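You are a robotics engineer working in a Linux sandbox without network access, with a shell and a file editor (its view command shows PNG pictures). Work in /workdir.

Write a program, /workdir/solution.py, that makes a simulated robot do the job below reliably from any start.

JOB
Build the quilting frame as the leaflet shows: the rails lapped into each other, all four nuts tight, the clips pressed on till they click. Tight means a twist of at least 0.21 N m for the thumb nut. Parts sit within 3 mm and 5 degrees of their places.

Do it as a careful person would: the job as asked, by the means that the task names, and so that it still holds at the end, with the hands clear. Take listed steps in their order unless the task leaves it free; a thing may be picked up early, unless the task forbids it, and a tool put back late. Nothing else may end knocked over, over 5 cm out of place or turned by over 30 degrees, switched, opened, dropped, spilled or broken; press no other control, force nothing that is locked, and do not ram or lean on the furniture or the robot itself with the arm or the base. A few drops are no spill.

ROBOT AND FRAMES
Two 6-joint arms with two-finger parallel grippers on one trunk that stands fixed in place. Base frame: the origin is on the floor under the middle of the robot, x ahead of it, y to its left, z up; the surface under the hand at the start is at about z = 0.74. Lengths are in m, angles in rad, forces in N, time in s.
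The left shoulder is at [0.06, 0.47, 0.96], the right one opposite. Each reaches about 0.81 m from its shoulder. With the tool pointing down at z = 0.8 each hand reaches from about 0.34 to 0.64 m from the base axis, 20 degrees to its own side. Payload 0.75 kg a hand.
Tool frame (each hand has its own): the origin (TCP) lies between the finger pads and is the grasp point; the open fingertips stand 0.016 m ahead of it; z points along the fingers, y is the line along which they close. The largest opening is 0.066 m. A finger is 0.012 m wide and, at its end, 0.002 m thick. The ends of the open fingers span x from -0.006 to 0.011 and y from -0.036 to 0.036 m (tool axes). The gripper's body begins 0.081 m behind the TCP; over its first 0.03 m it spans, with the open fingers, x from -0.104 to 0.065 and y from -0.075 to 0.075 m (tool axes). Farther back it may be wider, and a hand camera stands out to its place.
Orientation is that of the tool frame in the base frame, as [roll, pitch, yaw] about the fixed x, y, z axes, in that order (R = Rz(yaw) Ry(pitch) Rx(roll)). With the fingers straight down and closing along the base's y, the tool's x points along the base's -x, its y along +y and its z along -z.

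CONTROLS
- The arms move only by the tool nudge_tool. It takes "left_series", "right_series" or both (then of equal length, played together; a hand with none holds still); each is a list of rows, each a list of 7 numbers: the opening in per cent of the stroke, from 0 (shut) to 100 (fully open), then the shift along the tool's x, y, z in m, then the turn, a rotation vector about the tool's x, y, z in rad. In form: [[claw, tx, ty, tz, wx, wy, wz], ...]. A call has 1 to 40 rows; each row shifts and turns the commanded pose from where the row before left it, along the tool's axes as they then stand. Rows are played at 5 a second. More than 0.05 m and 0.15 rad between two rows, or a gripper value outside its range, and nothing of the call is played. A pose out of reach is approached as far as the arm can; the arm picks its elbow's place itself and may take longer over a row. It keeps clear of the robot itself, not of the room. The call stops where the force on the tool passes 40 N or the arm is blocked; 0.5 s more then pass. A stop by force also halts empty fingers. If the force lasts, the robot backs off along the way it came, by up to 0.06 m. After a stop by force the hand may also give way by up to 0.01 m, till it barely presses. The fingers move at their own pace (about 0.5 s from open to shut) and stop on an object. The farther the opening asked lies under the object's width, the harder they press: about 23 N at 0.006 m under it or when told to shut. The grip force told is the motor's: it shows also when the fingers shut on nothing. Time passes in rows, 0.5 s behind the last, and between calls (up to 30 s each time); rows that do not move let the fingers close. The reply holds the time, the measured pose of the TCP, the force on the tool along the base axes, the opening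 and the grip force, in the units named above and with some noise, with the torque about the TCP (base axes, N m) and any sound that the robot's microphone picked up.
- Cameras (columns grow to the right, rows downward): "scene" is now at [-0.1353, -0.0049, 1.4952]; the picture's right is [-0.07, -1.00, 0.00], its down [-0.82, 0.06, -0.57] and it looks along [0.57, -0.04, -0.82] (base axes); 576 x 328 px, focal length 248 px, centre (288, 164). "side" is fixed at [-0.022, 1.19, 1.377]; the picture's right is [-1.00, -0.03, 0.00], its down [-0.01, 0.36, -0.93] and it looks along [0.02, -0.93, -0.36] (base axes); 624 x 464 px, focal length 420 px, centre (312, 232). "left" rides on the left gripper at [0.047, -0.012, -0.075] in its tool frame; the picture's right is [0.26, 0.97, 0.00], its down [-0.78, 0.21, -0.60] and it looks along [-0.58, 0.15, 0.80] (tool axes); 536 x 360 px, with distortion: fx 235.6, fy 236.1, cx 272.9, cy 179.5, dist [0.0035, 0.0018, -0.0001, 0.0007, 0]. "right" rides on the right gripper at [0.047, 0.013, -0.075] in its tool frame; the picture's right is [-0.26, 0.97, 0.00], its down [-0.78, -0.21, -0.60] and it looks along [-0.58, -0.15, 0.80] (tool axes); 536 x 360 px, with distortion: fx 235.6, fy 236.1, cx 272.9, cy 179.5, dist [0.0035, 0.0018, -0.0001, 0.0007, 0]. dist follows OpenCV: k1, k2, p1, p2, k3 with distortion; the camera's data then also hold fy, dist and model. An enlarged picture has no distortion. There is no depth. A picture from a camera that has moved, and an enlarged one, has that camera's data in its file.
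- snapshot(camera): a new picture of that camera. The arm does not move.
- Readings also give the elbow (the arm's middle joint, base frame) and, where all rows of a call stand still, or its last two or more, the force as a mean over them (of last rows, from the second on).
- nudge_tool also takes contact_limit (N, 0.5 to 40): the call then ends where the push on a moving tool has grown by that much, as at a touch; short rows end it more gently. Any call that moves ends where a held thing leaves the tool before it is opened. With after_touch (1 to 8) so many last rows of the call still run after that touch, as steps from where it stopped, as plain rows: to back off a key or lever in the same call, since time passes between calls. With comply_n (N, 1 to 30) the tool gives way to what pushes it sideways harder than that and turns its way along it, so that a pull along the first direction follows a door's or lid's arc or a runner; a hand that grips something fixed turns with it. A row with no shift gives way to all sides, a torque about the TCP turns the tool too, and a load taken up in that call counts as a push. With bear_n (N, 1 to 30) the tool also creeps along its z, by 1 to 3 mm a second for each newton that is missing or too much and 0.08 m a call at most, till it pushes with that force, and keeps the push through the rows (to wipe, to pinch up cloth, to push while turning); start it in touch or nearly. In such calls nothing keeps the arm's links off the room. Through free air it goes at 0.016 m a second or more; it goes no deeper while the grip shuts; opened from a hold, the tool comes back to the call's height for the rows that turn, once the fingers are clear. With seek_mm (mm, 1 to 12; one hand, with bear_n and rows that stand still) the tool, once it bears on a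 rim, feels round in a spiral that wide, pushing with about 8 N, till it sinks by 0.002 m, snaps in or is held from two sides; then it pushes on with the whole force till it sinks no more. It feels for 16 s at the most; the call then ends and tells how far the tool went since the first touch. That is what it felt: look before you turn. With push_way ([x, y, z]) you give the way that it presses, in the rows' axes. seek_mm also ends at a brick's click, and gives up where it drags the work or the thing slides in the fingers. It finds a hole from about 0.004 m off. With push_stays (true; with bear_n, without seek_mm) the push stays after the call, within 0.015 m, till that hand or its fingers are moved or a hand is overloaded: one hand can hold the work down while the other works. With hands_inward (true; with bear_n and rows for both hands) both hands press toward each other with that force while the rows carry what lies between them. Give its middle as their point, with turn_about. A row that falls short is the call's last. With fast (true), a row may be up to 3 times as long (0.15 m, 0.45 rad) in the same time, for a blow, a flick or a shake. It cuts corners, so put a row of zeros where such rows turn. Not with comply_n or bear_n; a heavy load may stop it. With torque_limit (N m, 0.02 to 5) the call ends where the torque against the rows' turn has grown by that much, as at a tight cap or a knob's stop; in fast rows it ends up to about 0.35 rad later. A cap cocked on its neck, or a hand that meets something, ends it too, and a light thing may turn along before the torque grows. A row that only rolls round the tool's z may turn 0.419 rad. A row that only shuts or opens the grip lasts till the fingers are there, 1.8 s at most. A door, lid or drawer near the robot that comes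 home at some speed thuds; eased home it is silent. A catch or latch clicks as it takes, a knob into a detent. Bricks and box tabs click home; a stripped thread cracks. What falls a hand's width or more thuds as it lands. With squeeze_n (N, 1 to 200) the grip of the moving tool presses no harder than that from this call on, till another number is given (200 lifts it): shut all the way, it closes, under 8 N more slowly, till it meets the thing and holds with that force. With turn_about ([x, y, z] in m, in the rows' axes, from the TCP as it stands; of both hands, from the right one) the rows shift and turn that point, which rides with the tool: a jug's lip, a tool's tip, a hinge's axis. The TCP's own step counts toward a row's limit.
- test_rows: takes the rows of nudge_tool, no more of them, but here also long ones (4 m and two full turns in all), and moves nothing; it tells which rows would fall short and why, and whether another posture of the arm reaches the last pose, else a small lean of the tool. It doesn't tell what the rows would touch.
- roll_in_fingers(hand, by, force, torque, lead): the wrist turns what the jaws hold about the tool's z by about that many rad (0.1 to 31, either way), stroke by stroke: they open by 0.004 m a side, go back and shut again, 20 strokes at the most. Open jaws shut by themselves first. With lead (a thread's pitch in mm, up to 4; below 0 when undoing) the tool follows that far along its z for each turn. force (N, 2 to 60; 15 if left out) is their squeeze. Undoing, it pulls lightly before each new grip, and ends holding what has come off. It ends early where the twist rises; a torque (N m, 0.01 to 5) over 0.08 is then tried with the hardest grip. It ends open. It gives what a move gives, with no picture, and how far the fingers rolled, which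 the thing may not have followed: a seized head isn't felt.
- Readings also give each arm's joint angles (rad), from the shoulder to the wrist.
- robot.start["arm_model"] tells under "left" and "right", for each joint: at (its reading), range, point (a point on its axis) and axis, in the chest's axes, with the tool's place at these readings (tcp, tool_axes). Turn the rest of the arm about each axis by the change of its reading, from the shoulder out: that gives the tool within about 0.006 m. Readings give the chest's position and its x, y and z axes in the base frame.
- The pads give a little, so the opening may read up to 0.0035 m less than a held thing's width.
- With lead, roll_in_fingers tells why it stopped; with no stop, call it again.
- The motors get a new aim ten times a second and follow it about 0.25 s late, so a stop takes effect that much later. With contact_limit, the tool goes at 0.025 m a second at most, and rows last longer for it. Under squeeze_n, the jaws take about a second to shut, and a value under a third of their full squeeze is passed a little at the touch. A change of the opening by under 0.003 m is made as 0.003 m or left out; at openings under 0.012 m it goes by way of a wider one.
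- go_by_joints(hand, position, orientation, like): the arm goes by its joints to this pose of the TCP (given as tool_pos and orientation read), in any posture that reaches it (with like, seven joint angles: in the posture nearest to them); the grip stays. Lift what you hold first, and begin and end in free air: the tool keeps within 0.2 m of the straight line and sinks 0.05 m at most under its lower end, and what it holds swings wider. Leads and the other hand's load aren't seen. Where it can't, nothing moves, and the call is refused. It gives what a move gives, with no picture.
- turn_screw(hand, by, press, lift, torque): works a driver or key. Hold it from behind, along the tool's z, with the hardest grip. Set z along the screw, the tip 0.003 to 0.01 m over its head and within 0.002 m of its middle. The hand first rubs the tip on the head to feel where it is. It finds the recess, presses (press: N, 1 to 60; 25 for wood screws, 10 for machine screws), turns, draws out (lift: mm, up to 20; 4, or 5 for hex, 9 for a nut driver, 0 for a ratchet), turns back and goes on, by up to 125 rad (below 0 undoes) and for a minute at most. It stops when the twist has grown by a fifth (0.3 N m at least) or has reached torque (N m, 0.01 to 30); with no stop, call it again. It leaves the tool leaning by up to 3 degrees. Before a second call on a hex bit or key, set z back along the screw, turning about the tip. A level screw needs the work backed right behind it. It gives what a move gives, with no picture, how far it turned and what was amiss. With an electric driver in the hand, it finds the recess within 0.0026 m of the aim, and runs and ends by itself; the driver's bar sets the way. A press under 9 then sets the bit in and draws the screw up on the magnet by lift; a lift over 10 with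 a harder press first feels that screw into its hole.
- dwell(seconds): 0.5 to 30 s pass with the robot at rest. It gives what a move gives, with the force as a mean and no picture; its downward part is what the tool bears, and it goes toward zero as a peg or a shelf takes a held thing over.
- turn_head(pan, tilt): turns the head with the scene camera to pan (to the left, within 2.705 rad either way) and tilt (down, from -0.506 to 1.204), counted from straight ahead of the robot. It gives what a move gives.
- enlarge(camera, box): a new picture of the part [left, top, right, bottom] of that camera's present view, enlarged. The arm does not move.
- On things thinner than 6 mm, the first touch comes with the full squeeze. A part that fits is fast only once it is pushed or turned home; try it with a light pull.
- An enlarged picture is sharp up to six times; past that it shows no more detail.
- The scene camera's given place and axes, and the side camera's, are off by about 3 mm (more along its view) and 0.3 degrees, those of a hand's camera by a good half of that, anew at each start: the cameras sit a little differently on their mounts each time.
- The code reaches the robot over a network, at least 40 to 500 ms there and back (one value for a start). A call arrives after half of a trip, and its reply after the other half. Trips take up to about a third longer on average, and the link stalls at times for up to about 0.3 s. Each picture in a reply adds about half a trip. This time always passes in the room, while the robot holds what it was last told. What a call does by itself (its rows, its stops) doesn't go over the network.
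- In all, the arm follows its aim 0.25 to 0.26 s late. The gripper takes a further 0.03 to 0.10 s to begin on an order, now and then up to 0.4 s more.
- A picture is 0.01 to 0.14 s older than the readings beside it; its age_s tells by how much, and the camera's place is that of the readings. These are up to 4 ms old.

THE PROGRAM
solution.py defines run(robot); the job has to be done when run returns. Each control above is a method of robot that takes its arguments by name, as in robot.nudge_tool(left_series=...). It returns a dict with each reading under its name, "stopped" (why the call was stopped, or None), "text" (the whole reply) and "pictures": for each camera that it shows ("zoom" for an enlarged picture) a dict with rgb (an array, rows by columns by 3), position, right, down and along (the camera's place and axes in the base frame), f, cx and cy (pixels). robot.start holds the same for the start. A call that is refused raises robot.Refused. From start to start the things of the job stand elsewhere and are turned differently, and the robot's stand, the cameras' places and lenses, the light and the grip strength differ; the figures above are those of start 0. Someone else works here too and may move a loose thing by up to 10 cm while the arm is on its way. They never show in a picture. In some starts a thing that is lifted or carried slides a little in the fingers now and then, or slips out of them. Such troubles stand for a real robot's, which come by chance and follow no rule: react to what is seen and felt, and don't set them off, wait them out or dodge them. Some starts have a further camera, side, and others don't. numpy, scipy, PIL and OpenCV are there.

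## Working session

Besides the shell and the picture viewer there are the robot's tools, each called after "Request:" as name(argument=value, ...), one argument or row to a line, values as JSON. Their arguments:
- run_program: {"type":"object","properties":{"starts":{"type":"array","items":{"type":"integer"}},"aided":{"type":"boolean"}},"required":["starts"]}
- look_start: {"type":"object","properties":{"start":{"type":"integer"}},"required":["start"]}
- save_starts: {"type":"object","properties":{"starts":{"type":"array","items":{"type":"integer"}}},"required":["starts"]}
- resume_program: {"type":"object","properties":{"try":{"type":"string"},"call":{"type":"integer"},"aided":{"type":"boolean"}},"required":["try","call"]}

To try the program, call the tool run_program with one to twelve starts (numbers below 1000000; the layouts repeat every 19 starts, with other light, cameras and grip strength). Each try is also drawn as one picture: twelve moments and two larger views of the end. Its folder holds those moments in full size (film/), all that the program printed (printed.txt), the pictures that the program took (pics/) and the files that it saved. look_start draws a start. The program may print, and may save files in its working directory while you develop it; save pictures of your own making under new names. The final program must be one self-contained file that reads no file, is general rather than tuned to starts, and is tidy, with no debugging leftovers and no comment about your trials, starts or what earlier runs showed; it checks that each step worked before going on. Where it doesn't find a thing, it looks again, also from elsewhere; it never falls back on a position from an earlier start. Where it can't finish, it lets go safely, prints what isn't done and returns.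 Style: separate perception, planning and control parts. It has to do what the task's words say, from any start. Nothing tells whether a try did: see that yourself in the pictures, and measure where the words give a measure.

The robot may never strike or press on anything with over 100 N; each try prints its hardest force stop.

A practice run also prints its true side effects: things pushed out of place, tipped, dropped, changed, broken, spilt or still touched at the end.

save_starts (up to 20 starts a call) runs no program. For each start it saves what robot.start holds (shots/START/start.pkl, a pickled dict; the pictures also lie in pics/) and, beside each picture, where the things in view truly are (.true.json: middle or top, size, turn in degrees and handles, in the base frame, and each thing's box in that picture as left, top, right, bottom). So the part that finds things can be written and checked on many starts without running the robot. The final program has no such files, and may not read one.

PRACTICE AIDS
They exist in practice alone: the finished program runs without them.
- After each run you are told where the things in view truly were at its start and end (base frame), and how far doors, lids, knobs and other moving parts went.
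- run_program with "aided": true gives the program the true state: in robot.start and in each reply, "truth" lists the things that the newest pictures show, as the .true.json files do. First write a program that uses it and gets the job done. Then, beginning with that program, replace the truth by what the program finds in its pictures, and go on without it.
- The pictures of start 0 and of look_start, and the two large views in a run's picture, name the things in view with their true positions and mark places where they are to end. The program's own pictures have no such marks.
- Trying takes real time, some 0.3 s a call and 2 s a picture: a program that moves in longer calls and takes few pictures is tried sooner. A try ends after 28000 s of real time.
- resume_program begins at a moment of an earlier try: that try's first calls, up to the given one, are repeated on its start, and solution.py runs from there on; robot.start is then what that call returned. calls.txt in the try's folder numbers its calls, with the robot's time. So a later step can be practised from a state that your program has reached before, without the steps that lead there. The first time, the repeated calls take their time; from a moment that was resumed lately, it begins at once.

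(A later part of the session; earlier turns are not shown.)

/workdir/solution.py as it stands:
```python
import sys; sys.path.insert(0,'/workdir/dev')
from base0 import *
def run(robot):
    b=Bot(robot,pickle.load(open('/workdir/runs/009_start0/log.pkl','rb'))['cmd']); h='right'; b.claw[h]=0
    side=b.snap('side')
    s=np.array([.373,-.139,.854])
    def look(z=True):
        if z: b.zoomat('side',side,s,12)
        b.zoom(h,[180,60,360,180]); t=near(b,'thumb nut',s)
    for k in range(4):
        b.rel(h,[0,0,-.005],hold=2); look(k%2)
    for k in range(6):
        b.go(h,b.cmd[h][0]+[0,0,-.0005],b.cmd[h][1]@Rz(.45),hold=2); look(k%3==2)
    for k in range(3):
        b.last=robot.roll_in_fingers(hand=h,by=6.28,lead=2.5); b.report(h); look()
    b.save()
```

View /workdir/tmp/a.png

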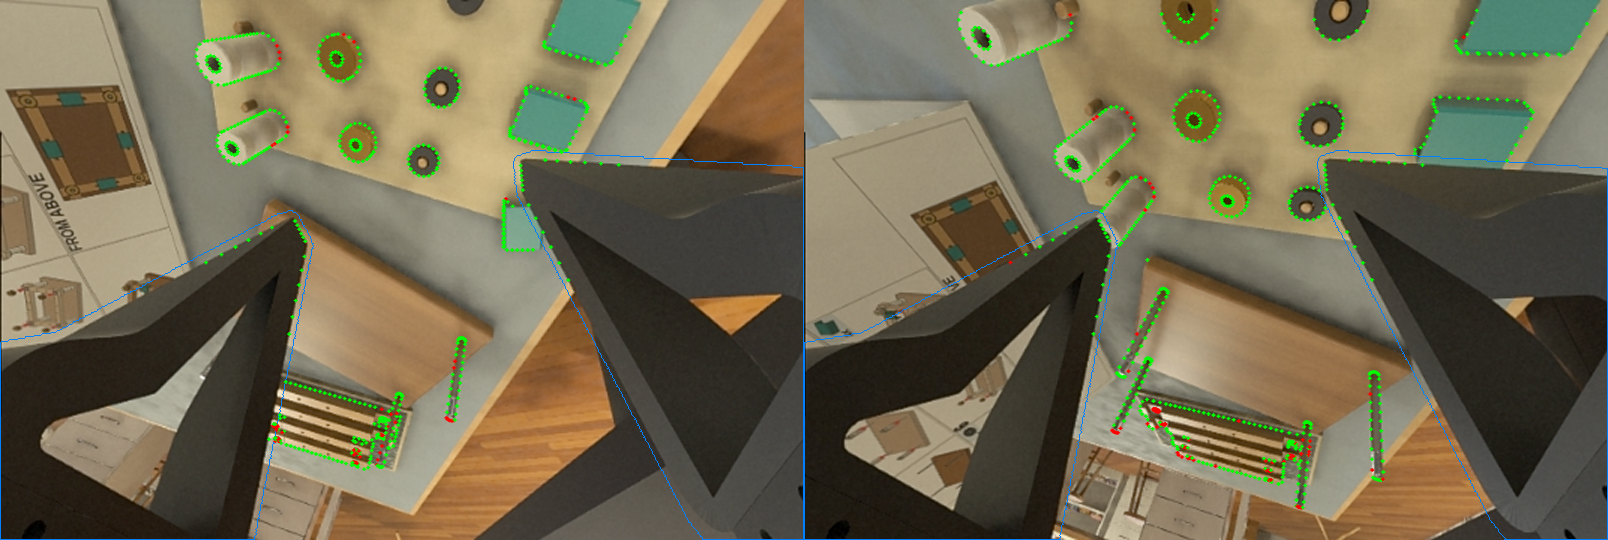

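```bash
cd /workdir && ls -R src dev tools tmp | head -80 && cat build.py
```

```text
dev:
__pycache__
base0.py
core.py
dbg.py

dev/__pycache__:
base0.cpython-313.pyc

src:
00_head.py
10_kin.py
20_shapes.py
30_belief.py
35_fit.py

tmp:
006_start0.fit
006_start0.png
006_start19.fit
006_start19.png
a.png
b.png
ba.py
ba2.py
c2.py
cal.py
fing.py
fit0.py
fr.py
t1.py

tools:
layouts.py
mont.py
import glob,sys
src=''.join(open(f).read() for f in sorted(glob.glob('/workdir/src/*.py')))
open('/workdir/dev/core.py','w').write(src)
if 'final' in sys.argv: open('/workdir/solution.py','w').write(src.rstrip()+'\n')
```

```bash
cd /workdir && cat src/00_head.py src/10_kin.py src/20_shapes.py
```

```text
"""Builds the quilting frame: legs, long rails, short rails, washers, thumb nuts, clips."""
import itertools

import cv2
import numpy as np
from scipy import ndimage
from scipy.spatial.transform import Rotation

MM = 0.001
DEG = np.pi / 180
X, Y, Z = np.eye(3)


# ======================================================================================
# Geometry
# ======================================================================================

def unit(v):
    return v / np.maximum(np.linalg.norm(v, axis=-1, keepdims=True), 1e-12)


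def size(v):
    return float(np.linalg.norm(v))


def wrap(angle, period=2 * np.pi):
    return (angle + period / 2) % period - period / 2


def rotation(vector):
    return cv2.Rodrigues(np.asarray(vector, float))[0]


def rotation_vector(matrix):
    v = np.array([matrix[2, 1] - matrix[1, 2], matrix[0, 2] - matrix[2, 0], matrix[1, 0] - matrix[0, 1]]) / 2
    sine, cosine = size(v), (np.trace(matrix) - 1) / 2
    if cosine < -0.9:
        return Rotation.from_matrix(matrix).as_rotvec()
    return v * np.arctan2(sine, cosine) / max(sine, 1e-12)


def pose(position=(0, 0, 0), axes=np.eye(3)):
    T = np.eye(4)
    T[:3, :3], T[:3, 3] = axes, position
    return T


def inverse(T):
    return pose(-T[:3, :3].T @ T[:3, 3], T[:3, :3].T)


def apply(T, points):
    return np.asarray(points) @ T[:3, :3].T + T[:3, 3]


def shifted(T, offset):
    return pose(T[:3, 3] + offset, T[:3, :3])


def turned(T, vector, about=None):
    """T turned by a rotation vector about a point, by default its own origin."""
    about = T[:3, 3] if about is None else about
    R = rotation(vector)
    return pose(about + R @ (T[:3, 3] - about), R @ T[:3, :3])


def difference(A, B):
    """The shift and the rotation vector that lead from pose B to pose A."""
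    return np.concatenate([A[:3, 3] - B[:3, 3], rotation_vector(A[:3, :3] @ B[:3, :3].T)])


def moved(T, step):
    return pose(T[:3, 3] + step[:3], rotation(step[3:]) @ T[:3, :3])


def heading(v):
    return np.arctan2(v[1], v[0])


def swing(a, b):
    """The shortest rotation vector that takes direction a to direction b."""
    axis = np.cross(a, b)
    return unit(axis) * np.arctan2(size(axis), a @ b)


def twists(point, axes=np.eye(3)):
    """Twists, taken at the origin, of shifts along the axes and of turns about them through the point."""
    J = np.zeros((6, 6))
    J[:3, :3], J[3:, 3:] = axes, axes
    J[:3, 3:] = np.cross(point, axes.T).T
    return J


class Kinematics:
    """One arm as its motors know it. Joint angles are counted as on the right arm."""

    def __init__(self, model, chest):
        used = [0, 1, 3, 4, 5, 6]
        points = np.array(model["point"])[used] + chest
        self.shoulder, elbow, wrist = points[1], points[2], points[4]
        self.upper, self.fore = size(elbow - self.shoulder), size(wrist - elbow)
        self.hand = size(np.array(model["tcp"]) + chest - wrist)
        outward = unit((wrist - self.shoulder) * [1, 1, 0])
        self.lean = np.arctan2((elbow - self.shoulder) @ outward, (elbow - self.shoulder)[2]) - model["at"][1]
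        self.low, self.high = np.array(model["range"])[used].T

    def chain(self, q):
        """The tool's pose, and for each joint a point on it and the axes of the link that it turns."""
        axes, R = [], np.eye(3)
        for axis, angle in zip((Z, Y, Y, Z, Y, Z), q + np.array([0, self.lean, -self.lean, 0, 0, 0])):
            R = R @ rotation(axis * angle)
            axes.append(R)
        elbow = self.shoulder + self.upper * axes[1][:, 2]
        wrist = elbow + self.fore * axes[2][:, 2]
        return pose(wrist + self.hand * R[:, 2], R), np.array([self.shoulder] * 2 + [elbow] + [wrist] * 3), axes

    def forward(self, q):
        return self.chain(q)[0]

    def solve(self, T):
        """Joint angles for a pose or a stack of poses; out of reach the elbow comes out straight."""
        R = T[..., :3, :3]
        wrist = T[..., :3, 3] - self.hand * R[..., 2] - self.shoulder
        span = np.linalg.norm(wrist, axis=-1)
        turn = np.arctan2(wrist[..., 1], wrist[..., 0])
        bend = np.arccos(np.clip((span ** 2 - self.upper ** 2 - self.fore ** 2) / (2 * self.upper * self.fore), -1, 1))
        upper = np.arccos(wrist[..., 2] / span) - np.arctan2(self.fore * np.sin(bend),
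                                                            self.upper + self.fore * np.cos(bend))
        c, s, ct, st = np.cos(upper + bend), np.sin(upper + bend), np.cos(turn), np.sin(turn)
        forearm = np.stack([np.stack(row, -1) for row in ((c * ct, c * st, -s), (-st, ct, 0 * c), (s * ct, s * st, c))], -2)
        W = forearm @ R
        return np.stack([turn, upper - self.lean, bend + self.lean, np.arctan2(W[..., 1, 2], W[..., 0, 2]),
                         np.arccos(np.clip(W[..., 2, 2], -1, 1)), np.arctan2(W[..., 2, 1], -W[..., 2, 0])], -1)

    def slack(self, q):
        """How far, in rad, a posture keeps from the joints' ends, a straight elbow and a straight wrist."""
        low, high = self.low + 0.1, self.high - 0.1
        low[2], low[4] = self.lean + 0.25, 0.2
        return np.minimum(q - low, high - q).min(axis=-1)


# ======================================================================================
# The kit: shapes of its parts, each with its origin in the middle of its underside
# ======================================================================================

# A tone lists the ways in which a surface's log colour may stand out from what lies beside it.
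DARK = [[-.33, -.33, -.33]]
ORANGE = [[1, 0, -1]]
TEAL = [[-1, 1, 0]]
BRASS = [[-0.4, 1.5, -1.1], [0.3, 0.4, -1]]
WHITE = [[.33, .33, .33], [-1, 0, 1]]
WOOD = [[1, 0, -1], [.3, .3, .3], [-.15, -.15, -.15]]
STEEL = [[-1, 0, 1], [.15, .15, .15], [-.15, -.15, -.15]]


def rounded(eye, points, tangents, outward, bevel):
    """Outline points of a solid whose edges are rounded, with their tangents and outward normals."""
    normals = unit(np.cross(tangents, points - eye))
    normals *= np.sign(np.sum(normals * outward, axis=1))[:, None]
    return points + bevel * normals, tangents, normals


def spread(length, spacing):
    count = max(1, int(length / spacing))
    return (np.arange(count) + 0.5) / count * length


class Cylinder:
    """An upright cylinder; its measures are given in mm."""

    def __init__(self, radius, bottom, top, tone, bevel=0.5, at=(0, 0)):
        self.radius, self.bottom, self.top, self.bevel = np.array([radius, bottom, top, bevel]) * MM
        self.at, self.tone = np.array([*at, 0]) * MM, tone

    def outline(self, eye, spacing):
        radius, bottom, top = self.radius - self.bevel, self.bottom + self.bevel, self.top - self.bevel
        facing = heading(eye - self.at)
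        half = np.arccos(min(1, radius / max(size((eye - self.at)[:2]), 1e-9)))
        angles = facing + spread(2 * np.pi, min(0.4, spacing / self.radius))
        near = np.abs(wrap(angles - facing)) < half
        upper = near != (eye[2] > top)
        radial = np.stack([np.cos(angles), np.sin(angles), 0 * angles], 1)
        heights, tangents = np.where(upper, top, bottom), np.cross(Z, radial)
        outward = radial + np.where(upper, 1, -1)[:, None] * Z
        if half > 0:
            along = bottom + spread(top - bottom, spacing)
            for angle in (facing - half, facing + half):
                side = np.tile([np.cos(angle), np.sin(angle), 0], (len(along), 1))
                radial, outward = np.vstack([radial, side]), np.vstack([outward, side])
                heights, tangents = np.append(heights, along), np.vstack([tangents, 0 * side + Z])
        return rounded(eye, self.at + radius * radial + heights[:, None] * Z, tangents, outward, self.bevel)

    def crossing(self, eye, rays):
        """Where each ray from the eye enters, in ray lengths; infinite for a miss."""
        start = (eye - self.at)[:2]
        a, b = np.sum(rays[:, :2] ** 2, axis=1) + 1e-12, rays[:, :2] @ start
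        square = b * b - a * (start @ start - self.radius ** 2)
        root = np.sqrt(np.maximum(square, 0))
        ends = (np.array([self.bottom, self.top]) - eye[2]) / (rays[:, 2:] + 1e-12)
        enter, leave = np.maximum((-b - root) / a, ends.min(1)), np.minimum((root - b) / a, ends.max(1))
        return np.where((square > 0) & (enter < leave) & (enter > 0), enter, np.inf)

    def distance(self, points):
        beside = np.linalg.norm(points[..., :2] - self.at[:2], axis=-1) - self.radius
        beyond = np.maximum(self.bottom - points[..., 2], points[..., 2] - self.top)
        return np.hypot(np.maximum(beside, 0), np.maximum(beyond, 0)) + np.minimum(np.maximum(beside, beyond), 0)


class Block:
    """A box between two corners; its measures are given in mm."""

    def __init__(self, xs, ys, zs, tone, bevel=0.5):
        self.low, self.high = np.sort([xs, ys, zs]).T * MM
        self.bevel, self.tone = bevel * MM, tone

    def outline(self, eye, spacing):
        corners = np.array([self.low + self.bevel, self.high - self.bevel])
        seen = np.array([eye < corners[0], eye > corners[1]])
        edges = [np.zeros((0, 3, 3))]
        for k, a, b in itertools.product(range(3), (0, 1), (0, 1)):
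            i, j = (k + 1) % 3, (k + 2) % 3
            if seen[a, i] != seen[b, j]:
                along = corners[0, k] + spread(corners[1, k] - corners[0, k], spacing)
                edge = np.zeros((len(along), 3, 3))
                edge[:, 0, i], edge[:, 0, j], edge[:, 0, k] = corners[a, i], corners[b, j], along
                edge[:, 1, k], edge[:, 2, i], edge[:, 2, j] = 1, 2 * a - 1, 2 * b - 1
                edges.append(edge)
        return rounded(eye, *np.concatenate(edges).transpose(1, 0, 2), self.bevel)

    def crossing(self, eye, rays):
        a, b = (self.low - eye) / (rays + 1e-12), (self.high - eye) / (rays + 1e-12)
        enter, leave = np.minimum(a, b).max(1), np.maximum(a, b).min(1)
        return np.where((enter < leave) & (enter > 0), enter, np.inf)

    def distance(self, points):
        beyond = np.maximum(self.low - points, points - self.high)
        return np.linalg.norm(np.maximum(beyond, 0), axis=-1) + np.minimum(beyond.max(axis=-1), 0)


class Bore:
    """The mouth of an upright hole, facing up or down; its measures are given in mm."""

    def __init__(self, radius, height, facing=1, at=(0, 0), tone=DARK):
        self.radius, self.at, self.facing, self.tone = radius * MM, np.array([*at, height]) * MM, facing, tone

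    def outline(self, eye, spacing):
        angles = spread(2 * np.pi, min(0.5, spacing / self.radius))
        if unit(eye - self.at)[2] * self.facing < 0.2:
            angles = angles[:0]
        radial = np.stack([np.cos(angles), np.sin(angles), 0 * angles], 1)
        return rounded(eye, self.at + self.radius * radial, np.cross(Z, radial), radial, 0)


class Kind:
    def __init__(self, name, extent, solids, bores=()):
        self.name, self.extent, self.solids, self.bores = name, np.array(extent) * MM, solids, list(bores)
        self.height = self.extent[2]
        self.middle = Z * self.height / 2


def rail_kind(name, hole, lap):
    solids = [Block((12 - hole, hole - 12), (-12, 12), (0, 18), WOOD)]
    bores = []
    for s in (-1, 1):
        solids += [Block((s * (hole - 12), s * (hole + 12)), (-12, 12), lap, WOOD),
                   Block((s * (hole + 12), s * (hole + 24)), (-12, 12), (0, 18), WOOD)]
        bores += [Bore(5, lap[1], 1, (s * hole, 0)), Bore(5, lap[0], -1, (s * hole, 0))]
    return Kind(name, (2 * hole + 48, 24, 18), solids, bores)


STUDS = [(110, 75), (-110, 75), (-110, -75), (110, -75)]
BASE = Kind("base", (270, 200, 114), [Block((-135, 135), (-100, 100), (0, 20), ORANGE, 3)]
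            + [Cylinder(4, 20, 114, STEEL, 1.2, at) for at in STUDS])
LEG = Kind("leg", (24, 24, 60), [Cylinder(12, 0, 60, WHITE, 1)], [Bore(4.6, 60), Bore(4.6, 0, -1)])
LONG_RAIL = rail_kind("long rail", 110, (0, 9))
SHORT_RAIL = rail_kind("short rail", 75, (9, 18))
WASHER = Kind("washer", (24, 24, 5), [Cylinder(12, 0, 5, DARK, 1)])
NUT = Kind("thumb nut", (28, 28, 16), [Cylinder(13.7, 5, 16, BRASS, 1), Cylinder(8, 0, 5, BRASS)],
           [Bore(4.3, 16), Bore(4.3, 0, -1)])
CLIP = Kind("clip", (40, 31, 17), [Block((-20, 20), (-15.3, 15.3), (14, 17), TEAL)]
            + [Block((-20, 20), (s * 12.3, s * 15.3), (0, 15), TEAL) for s in (-1, 1)])

TABLE = 0.74
```

```bash
cd /workdir && cat src/30_belief.py src/35_fit.py
```

```text
# ======================================================================================
# Perception: one Kalman filter holds the errors of arms and cameras and the parts' poses
# ======================================================================================

class Belief:
    CAPACITY = 320

    def __init__(self):
        self.x = np.zeros(self.CAPACITY)
        self.P = np.zeros((self.CAPACITY, self.CAPACITY))
        self.used = 0

    def add(self, sigmas):
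        index = np.arange(self.used, self.used + len(sigmas))
        self.used += len(sigmas)
        self.reset(index, sigmas)
        return index

    def reset(self, index, sigmas, kept=0.0):
        """Forgets what is known of some unknowns, but for the share that is kept."""
        self.x[index] *= kept
        self.P[index, :] *= kept
        self.P[:, index] *= kept
        self.loosen(index, np.asarray(sigmas) * np.sqrt(1 - kept ** 2))

    def loosen(self, index, sigmas):
        self.P[index, index] += np.square(sigmas)


def doubt(shift, turn):
    """Standard deviations of a pose, from mm and degrees."""
    return np.concatenate([np.ones(3) * shift * MM, np.ones(3) * turn * DEG])


class Body:
    """A part, placed in the room, on another body or in a hand."""

    def __init__(self, belief, kind):
        self.belief, self.kind, self.index = belief, kind, belief.add(np.zeros(6))
        self.parent, self.anchor, self.known = None, pose(), False

    def put(self, T, sigmas, parent=None):
        self.parent, self.known = parent, True
        self.anchor = inverse(self.frame()) @ T @ pose(self.kind.middle)
        self.belief.reset(self.index, sigmas)

    def loosen(self, sigmas):
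        self.belief.loosen(self.index, sigmas)

    def frame(self):
        return self.parent.pose() if self.parent else pose()

    def local(self):
        return moved(self.anchor, self.belief.x[self.index]) @ pose(-self.kind.middle)

    def pose(self):
        return self.frame() @ self.local()

    def middle(self):
        return apply(self.pose(), self.kind.middle)

    def jacobian(self):
        J = self.parent.jacobian() if self.parent else np.zeros((6, Belief.CAPACITY))
        J[:, self.index] += twists(self.middle(), self.frame()[:3, :3])
        return J


class Hand:
    """Where a hand and its camera truly are, given what the motors read."""

    PLAY = np.array([1.2, 1.2, 1.2, 2.0, 2.0, 2.0]) * 1e-3
    ERRORS = np.concatenate([[12, 10, 12, 35, 30, 25],      # the joints' zeros
                             [3, 5, 5, 4, 4, 2],            # their gains
                             [2] * 12,                      # lean of their axes
                             [8, 8],                        # sag of shoulder and elbow
                             [2.5, 2.5, 2.5]]) * 1e-3       # the shoulder's place
    # A finger, in mm from its pad: convex pieces that hide things, and clean edges with their outward side.
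    FINGER = [np.array(piece) * MM for piece in (
        [(-2, 0, 16), (7.5, 0, 16), (7.5, 3.6, 16), (-28, 7, -55), (24, 6, -45), (19, 27, -40), (-10, 40, -60)],
        [(23, 7, -42), (21, 32, -38), (28, 9, -50), (27, 36, -48), (20, 48, -50), (27, 8, -66), (27, 40, -66),
         (-28, 7, -55), (-20, 8, -75), (0, 60, -70)])]
    EDGES = np.array([[(-1.5, 0, 16), (7.1, 0, 16.2), (0, -1, 1)],
                      [(-2.6, 0.1, 14), (-12.8, 2.9, -14), (-1, -1, 0)],
                      [(7.6, 4.4, 14), (12.6, 14.3, -10), (1, 0, 1)]]) * MM

    def __init__(self, belief, name, start):
        self.belief, self.name = belief, name
        self.kinematics = Kinematics(start["arm_model"][name], np.array(start["chest position"]))
        self.index = belief.add(np.concatenate([self.PLAY, self.ERRORS]))
        self.mount_index = belief.add(doubt(2, 0.25))
        model = start["arm_model"][name]
        tool = pose(np.add(model["tcp"], start["chest position"]), nearest_axes(model["tool_axes"]))
        self.mount = inverse(tool) @ camera_pose(start["pictures"][name])
        self.bias = difference(tool, self.reading(start))
        self.q = self.seen_q = self.kinematics.solve(tool)
        self.width = start[name + "_grip_width"]

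    def reading(self, reply):
        return pose(reply[self.name + "_tool_pos"], Rotation.from_euler("xyz", reply[self.name + "_orientation"]).as_matrix())

    def read(self, reply):
        self.q = self.kinematics.solve(moved(self.reading(reply), self.bias))
        self.width = reply[self.name + "_grip_width"]

    def read_picture(self, picture):
        """Takes the posture from a picture; the more the arm has moved, the less is known of its joints' play."""
        self.q = self.kinematics.solve(camera_pose(picture) @ inverse(self.mount))
        self.belief.reset(self.index[:6], self.PLAY, np.exp(-size(self.q - self.seen_q) / 0.8))
        self.seen_q = self.q

    def error_twists(self, q):
        tool, points, links = self.kinematics.chain(q)
        turns = np.array([twists(point, axes)[:, 3:] for point, axes in zip(points, links)])
        joints = np.arange(6)
        own = turns[joints, :, [2, 1, 1, 2, 1, 2]].T
        levers = np.linalg.norm((points[4] - points[1:3])[:, :2], axis=1)
        return tool, np.hstack([own, own, own * (q - [0, 0.3, 1.5, 0, 1, 0]), turns[:, :, 0].T,
                                turns[joints, :, [1, 2, 2, 1, 2, 1]].T, own[:, 1:3] * levers, np.eye(6)[:, :3]])

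    def pose(self, q=None):
        tool, errors = self.error_twists(self.q if q is None else q)
        step = errors @ self.belief.x[self.index]
        return moved(tool, np.concatenate([step[:3] + np.cross(step[3:], tool[:3, 3]), step[3:]]))

    def posture(self, T):
        """The motor angles at which the hand truly has a pose."""
        aim = T
        for _ in range(3):
            q = self.kinematics.solve(aim)
            aim = moved(T, difference(self.kinematics.forward(q), self.pose(q)))
        return self.kinematics.solve(aim)

    def jacobian(self):
        J = np.zeros((6, Belief.CAPACITY))
        J[:, self.index] = self.error_twists(self.q)[1]
        return J

    def camera(self):
        tool, J = self.pose(), self.jacobian()
        T = tool @ moved(self.mount, self.belief.x[self.mount_index])
        J[:, self.mount_index] = twists(T[:3, 3], tool[:3, :3])
        return T, J

    def on_fingers(self, points):
        return [(points + Y * self.width / 2) * [1, side, 1] for side in (-1, 1)]


class Head:
    """Where the scene camera truly is."""

    name = "scene"

    def __init__(self, belief):
        self.belief, self.index, self.given = belief, belief.add(doubt([3, 3, 7], 0.35)), pose()

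    def read_picture(self, picture):
        self.given = camera_pose(picture)

    def camera(self):
        T = self.given @ moved(pose(), self.belief.x[self.index])
        J = np.zeros((6, Belief.CAPACITY))
        J[:, self.index] = twists(T[:3, 3], T[:3, :3])
        return T, J


def nearest_axes(rows):
    return Rotation.from_matrix(np.array(rows, float).T).as_matrix()


def camera_pose(picture):
    return pose(picture["position"], nearest_axes([picture["right"], picture["down"], picture["along"]]))


class View:
    """A picture with its lens."""

    def __init__(self, picture, owner):
        self.owner, self.rgb = owner, np.asarray(picture["rgb"])
        self.smooth = cv2.GaussianBlur(self.rgb.astype(np.float32), (0, 0), 0.8)
        self.shape = np.array(self.rgb.shape[1::-1])
        self.focal = np.array([picture["f"], picture.get("fy", picture["f"])])
        self.centre = np.array([picture["cx"], picture["cy"]]) - 0.5
        self.dist = picture.get("dist", np.zeros(5))
        self.locate()

    def locate(self):
        self.pose, self.jacobian = self.owner.camera()
        self.eye = self.pose[:3, 3]

    def depth(self, points):
        return (points - self.eye) @ self.pose[:3, 2]

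    def project(self, points):
        local = (points - self.eye) @ self.pose[:3, :3]
        x, y = np.moveaxis(local[..., :2] / np.maximum(local[..., 2:], 0.003), -1, 0)
        k1, k2, p1, p2, _ = self.dist
        r2 = np.minimum(x * x + y * y, 3)
        scale = 1 + k1 * r2 + k2 * r2 * r2 + 2 * p1 * y + 2 * p2 * x
        return np.stack([x * scale + p2 * r2, y * scale + p1 * r2], -1) * self.focal + self.centre

    def on_plane(self, pixels, height):
        flat = (np.asarray(pixels) - self.centre) / self.focal
        rays = np.concatenate([flat, np.ones_like(flat[..., :1])], -1) @ self.pose[:3, :3].T
        return self.eye + rays * (height - self.eye[2]) / rays[..., 2:]

    def free(self):
        """A mask of the pixels that no finger hides."""
        mask = np.ones(self.rgb.shape[:2], np.uint8)
        if isinstance(self.owner, Hand):
            tool = self.owner.pose()
            for piece in Hand.FINGER:
                for corners in self.owner.on_fingers(piece):
                    hull = cv2.convexHull(np.clip(self.project(apply(tool, corners)), -2e4, 2e4).astype(np.int32))
                    cv2.fillConvexPoly(mask, hull, 0)
                    cv2.polylines(mask, [hull], True, 0, int(2 + 0.022 * self.focal[0]))
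        return mask > 0


class Outline:
    """Points on the visible outlines of some bodies, kept in the bodies' own axes."""

    def __init__(self, view, bodies, others=(), fingers=False):
        self.view, self.owners, pieces = view, [], []
        poses = {body: body.pose() for body in [*bodies, *others]}
        for body in bodies:
            eye = apply(inverse(poses[body]), view.eye)
            spacing = np.clip(7 * size(eye) / view.focal[0], 0.0012, 0.004) * (2 if body.kind.extent[0] > 0.1 else 1)
            pieces += [(*shape.outline(eye, spacing), shape.tone, len(self.owners), isinstance(shape, Bore))
                       for shape in body.kind.solids + body.kind.bores]
            self.owners.append(body)
        if fingers:
            for edges, side in zip(view.owner.on_fingers(Hand.EDGES), (-1, 1)):
                for (a, b, _), outward in zip(edges, Hand.EDGES[:, 2] * [1, side, 1]):
                    points = a + spread(1, 0.16)[:, None] * (b - a)
                    pieces.append((*rounded(view.owner.mount[:3, 3], points, 0 * points + unit(b - a), outward, 0),
                                   DARK, len(self.owners), False))
            self.owners.append(view.owner)
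        counts = [len(piece[0]) for piece in pieces]
        self.local = np.stack([np.vstack([piece[k] for piece in pieces]) for k in range(3)], 1)
        self.tones = np.repeat([np.resize(piece[3], (3, 3)) for piece in pieces], counts, 0).astype(np.float32)
        self.owner = np.repeat([piece[4] for piece in pieces], counts)
        self.bore = np.repeat([piece[5] for piece in pieces], counts)
        self.keep(self.in_picture(len(bodies)))
        self.keep(self.unhidden(poses))

    def keep(self, chosen):
        self.local, self.tones, self.owner, self.bore = (a[chosen] for a in (self.local, self.tones, self.owner, self.bore))

    def placed(self):
        poses = np.array([owner.pose() for owner in self.owners])[self.owner]
        points, tangents, normals = np.einsum("nij,nkj->kni", poses[:, :3, :3], self.local)
        return points + poses[:, :3, 3], tangents, normals

    def in_picture(self, body_count):
        points = self.placed()[0]
        pixels = self.view.project(points)
        inside = (self.view.depth(points) > 0.02) & np.all((pixels > 4) & (pixels < self.view.shape - 5), axis=1)
        column, row = pixels[inside].astype(int).T
        inside[inside] = self.view.free()[row, column] | (self.owner[inside] == body_count)
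        return inside

    def unhidden(self, poses):
        """Points that nothing covers, and that don't stand against more of the same material."""
        points, _, normals = self.placed()
        rays = points + 0.7 * MM * normals - self.view.eye
        front = 1 - 0.002 / np.linalg.norm(rays, axis=1)
        visible = np.ones(len(points), bool)
        for body, T in poses.items():
            eye, local = apply(inverse(T), self.view.eye), rays @ T[:3, :3]
            for solid in body.kind.solids:
                crossing = solid.crossing(eye, local)
                alike = np.all(self.tones == np.resize(solid.tone, (3, 3)).astype(np.float32), axis=(1, 2))
                visible &= (crossing > front) & ~(alike & ~self.bore & np.isfinite(crossing))
        return visible


class Edges:
    """What a picture shows across an outline, and how the outline would move with its bodies' twists."""

    STEP = 0.5

    def __init__(self, outline):
        self.outline, view = outline, outline.view
        points, tangents, normals = outline.placed()
        self.pixels = view.project(points)
        slopes = np.stack([view.project(points + 1e-5 * axis) - self.pixels for axis in np.eye(3)], -1) / 1e-5
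        self.along = unit(np.einsum("nij,nj->ni", slopes, tangents))
        self.across = self.along[:, ::-1] * [1, -1]
        self.across *= np.where(np.einsum("ni,nij,nj->n", self.across, slopes, normals) < 0, -1, 1)[:, None]
        gradient = np.einsum("ni,nij->nj", self.across, slopes)
        self.noise = np.hypot(0.4, 0.15 * MM * np.linalg.norm(gradient, axis=1))
        rows = np.zeros((len(points), len(outline.owners), 7))
        rows[np.arange(len(points)), outline.owner] = np.column_stack([gradient, np.cross(points, gradient), self.noise])
        self.rows = rows.reshape(len(points), -1)

    def scan(self, reach):
        """Rates every place within reach, in pixels, as the edge, and finds how far off the sharpest change lies."""
        offsets = np.arange(-int(reach / self.STEP) - 6, int(reach / self.STEP) + 7) * self.STEP
        line = self.pixels[:, None] + offsets[:, None] * self.across[:, None]
        colours = sum(cv2.remap(self.outline.view.smooth, (line + side * self.along[:, None]).astype(np.float32), None,
                                cv2.INTER_LINEAR, borderMode=cv2.BORDER_REPLICATE) for side in (-1.3, 0, 1.3)) / 3
        logs = np.log(colours + 10)
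        fall = np.einsum("nsc,nkc->nsk", logs[:, 4:-8] - logs[:, 8:-4], self.outline.tones).max(axis=2).clip(0)
        self.offsets, self.colours = offsets[6:-6], colours
        self.strength = fall ** 2 / (fall ** 2 + 0.045 ** 2) * np.sqrt(fall / (ndimage.maximum_filter1d(fall, 25) + 1e-6))
        self.peaks = np.where(fall >= ndimage.maximum_filter1d(fall, 5), self.strength, 0)
        self.peaks[:, [0, -1]] = 0

    def nearest(self, expected, tolerance):
        """For each point the offset of the likeliest edge round the expected one, and that edge's strength."""
        rating = self.peaks * np.exp(-0.5 * ((self.offsets - expected[:, None]) / tolerance[:, None]) ** 2)
        rows, best = np.arange(len(rating)), rating.argmax(axis=1)
        window = self.colours[rows[:, None], best[:, None] + np.arange(1, 12)]
        fall = np.einsum("nsc,nc->ns", -np.diff(window, axis=1), window[:, 2] - window[:, -3]).clip(0) ** 2 + 1e-9
        fine = fall @ (np.arange(10) - 4.5) / fall.sum(axis=1) * self.STEP
        return self.offsets[best] + fine, self.peaks[rows, best]

    def search(self, mean, covariance, random):
        """The twists that put the outline on edges best, by ever narrower rounds of guesses."""
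        values, vectors = np.linalg.eigh(covariance)
        root = vectors * np.sqrt(values.clip(0))
        effect = self.rows @ root
        _, gains, ways = np.linalg.svd(effect, full_matrices=False)
        ways = ways[gains > 2][:14]
        effect, centre = (effect @ ways.T).astype(np.float32), self.rows @ mean - self.offsets[0]
        width = np.median(np.linalg.norm(effect, axis=1))
        best, rows = np.zeros(len(ways)), np.arange(len(effect))
        for scale in (1.3, 0.8, 0.5, 0.3, 0.2, 0.12, 0.07):
            if scale * width < 0.6:
                break
            blur = max(1.0, 0.25 * scale * width / self.STEP)
            soft = ndimage.gaussian_filter1d(ndimage.maximum_filter1d(self.strength, int(blur) * 2 + 1), blur)
            guesses = best + scale * random.standard_normal((400, len(ways))) * np.linspace(0, 1, 400)[:, None] ** 0.3
            places = ((guesses @ effect.T + centre) / self.STEP + 0.5).astype(int).clip(0, len(self.offsets) - 1)
            best = guesses[np.argmax(soft[rows, places].sum(axis=1) - 0.5 * np.sum(guesses ** 2, axis=1))]
        return mean + root @ (ways.T @ best)

    def settle(self, twist, mean, covariance, trusted):
        """Robust least squares from a first guess; gives the normal equations and the points that agree."""
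        owner = self.outline.owner
        share = np.minimum(1, 40 / np.bincount(owner)[owner]) * trusted[owner]
        for slack in (6, 4, 3, 2, 2):
            found, strength = self.nearest(self.rows @ twist, slack * self.noise)
            misfit = (found - self.rows @ twist) / self.noise
            weight = share * strength / self.noise ** 2 / (1 + (misfit / slack) ** 2) ** 2
            information = self.rows.T @ (weight[:, None] * self.rows)
            pull = self.rows.T @ (weight * (found - self.rows @ mean))
            twist = mean + covariance @ np.linalg.solve(np.eye(len(mean)) + information @ covariance, pull)
        self.agree = (np.abs(found - self.rows @ twist) < 3 * self.noise) & (strength > 0.25)
        return information, pull


def fit_view(belief, view, bodies, others=(), fingers=False):
    """Corrects the belief by the bodies' outlines in a picture.

    Gives for each body that should be in view the share of its outline that was found.
    """
    outline = Outline(view, bodies, others, fingers)
    counts = np.bincount(outline.owner, minlength=len(outline.owners))
    outline.keep(counts[outline.owner] >= 8)
    if not len(outline.owner):
        return {}
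    before, random = belief.x.copy(), np.random.default_rng(0)
    trusted = counts >= 8
    for first in (True, False):
        A = np.vstack([np.vstack([owner.jacobian() - view.jacobian, np.zeros(Belief.CAPACITY)]) for owner in outline.owners])
        covariance = A @ belief.P @ A.T + np.diag(np.tile([0] * 6 + [0.5], len(outline.owners)))
        mean, edges = A @ (before - belief.x), Edges(outline)
        if first:
            spreads = np.sqrt(np.sum(edges.rows @ covariance * edges.rows, axis=1))
            edges.scan(min(90, 3.5 * np.percentile(spreads, 90) + 4 * edges.noise.max() + 2))
            guess = edges.search(mean, covariance, random)
            edges.settle(guess, mean, covariance, trusted)
            trusted &= np.bincount(outline.owner, edges.agree, len(counts)) > 0.45 * counts
        else:
            edges.scan(4 * edges.noise.max() + 3)
            guess = 0 * mean
        information, pull = edges.settle(guess, mean, covariance, trusted)
        gain = belief.P @ A.T @ np.linalg.inv(np.eye(len(mean)) + information @ covariance)
        belief.x = before + gain @ pull
        view.locate()
    belief.P -= gain @ information @ (A @ belief.P)
    belief.P = (belief.P + belief.P.T) / 2
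    found = np.bincount(outline.owner, edges.agree, len(counts))
    return {body: found[k] / counts[k] for k, body in enumerate(bodies) if counts[k] >= 8}
```

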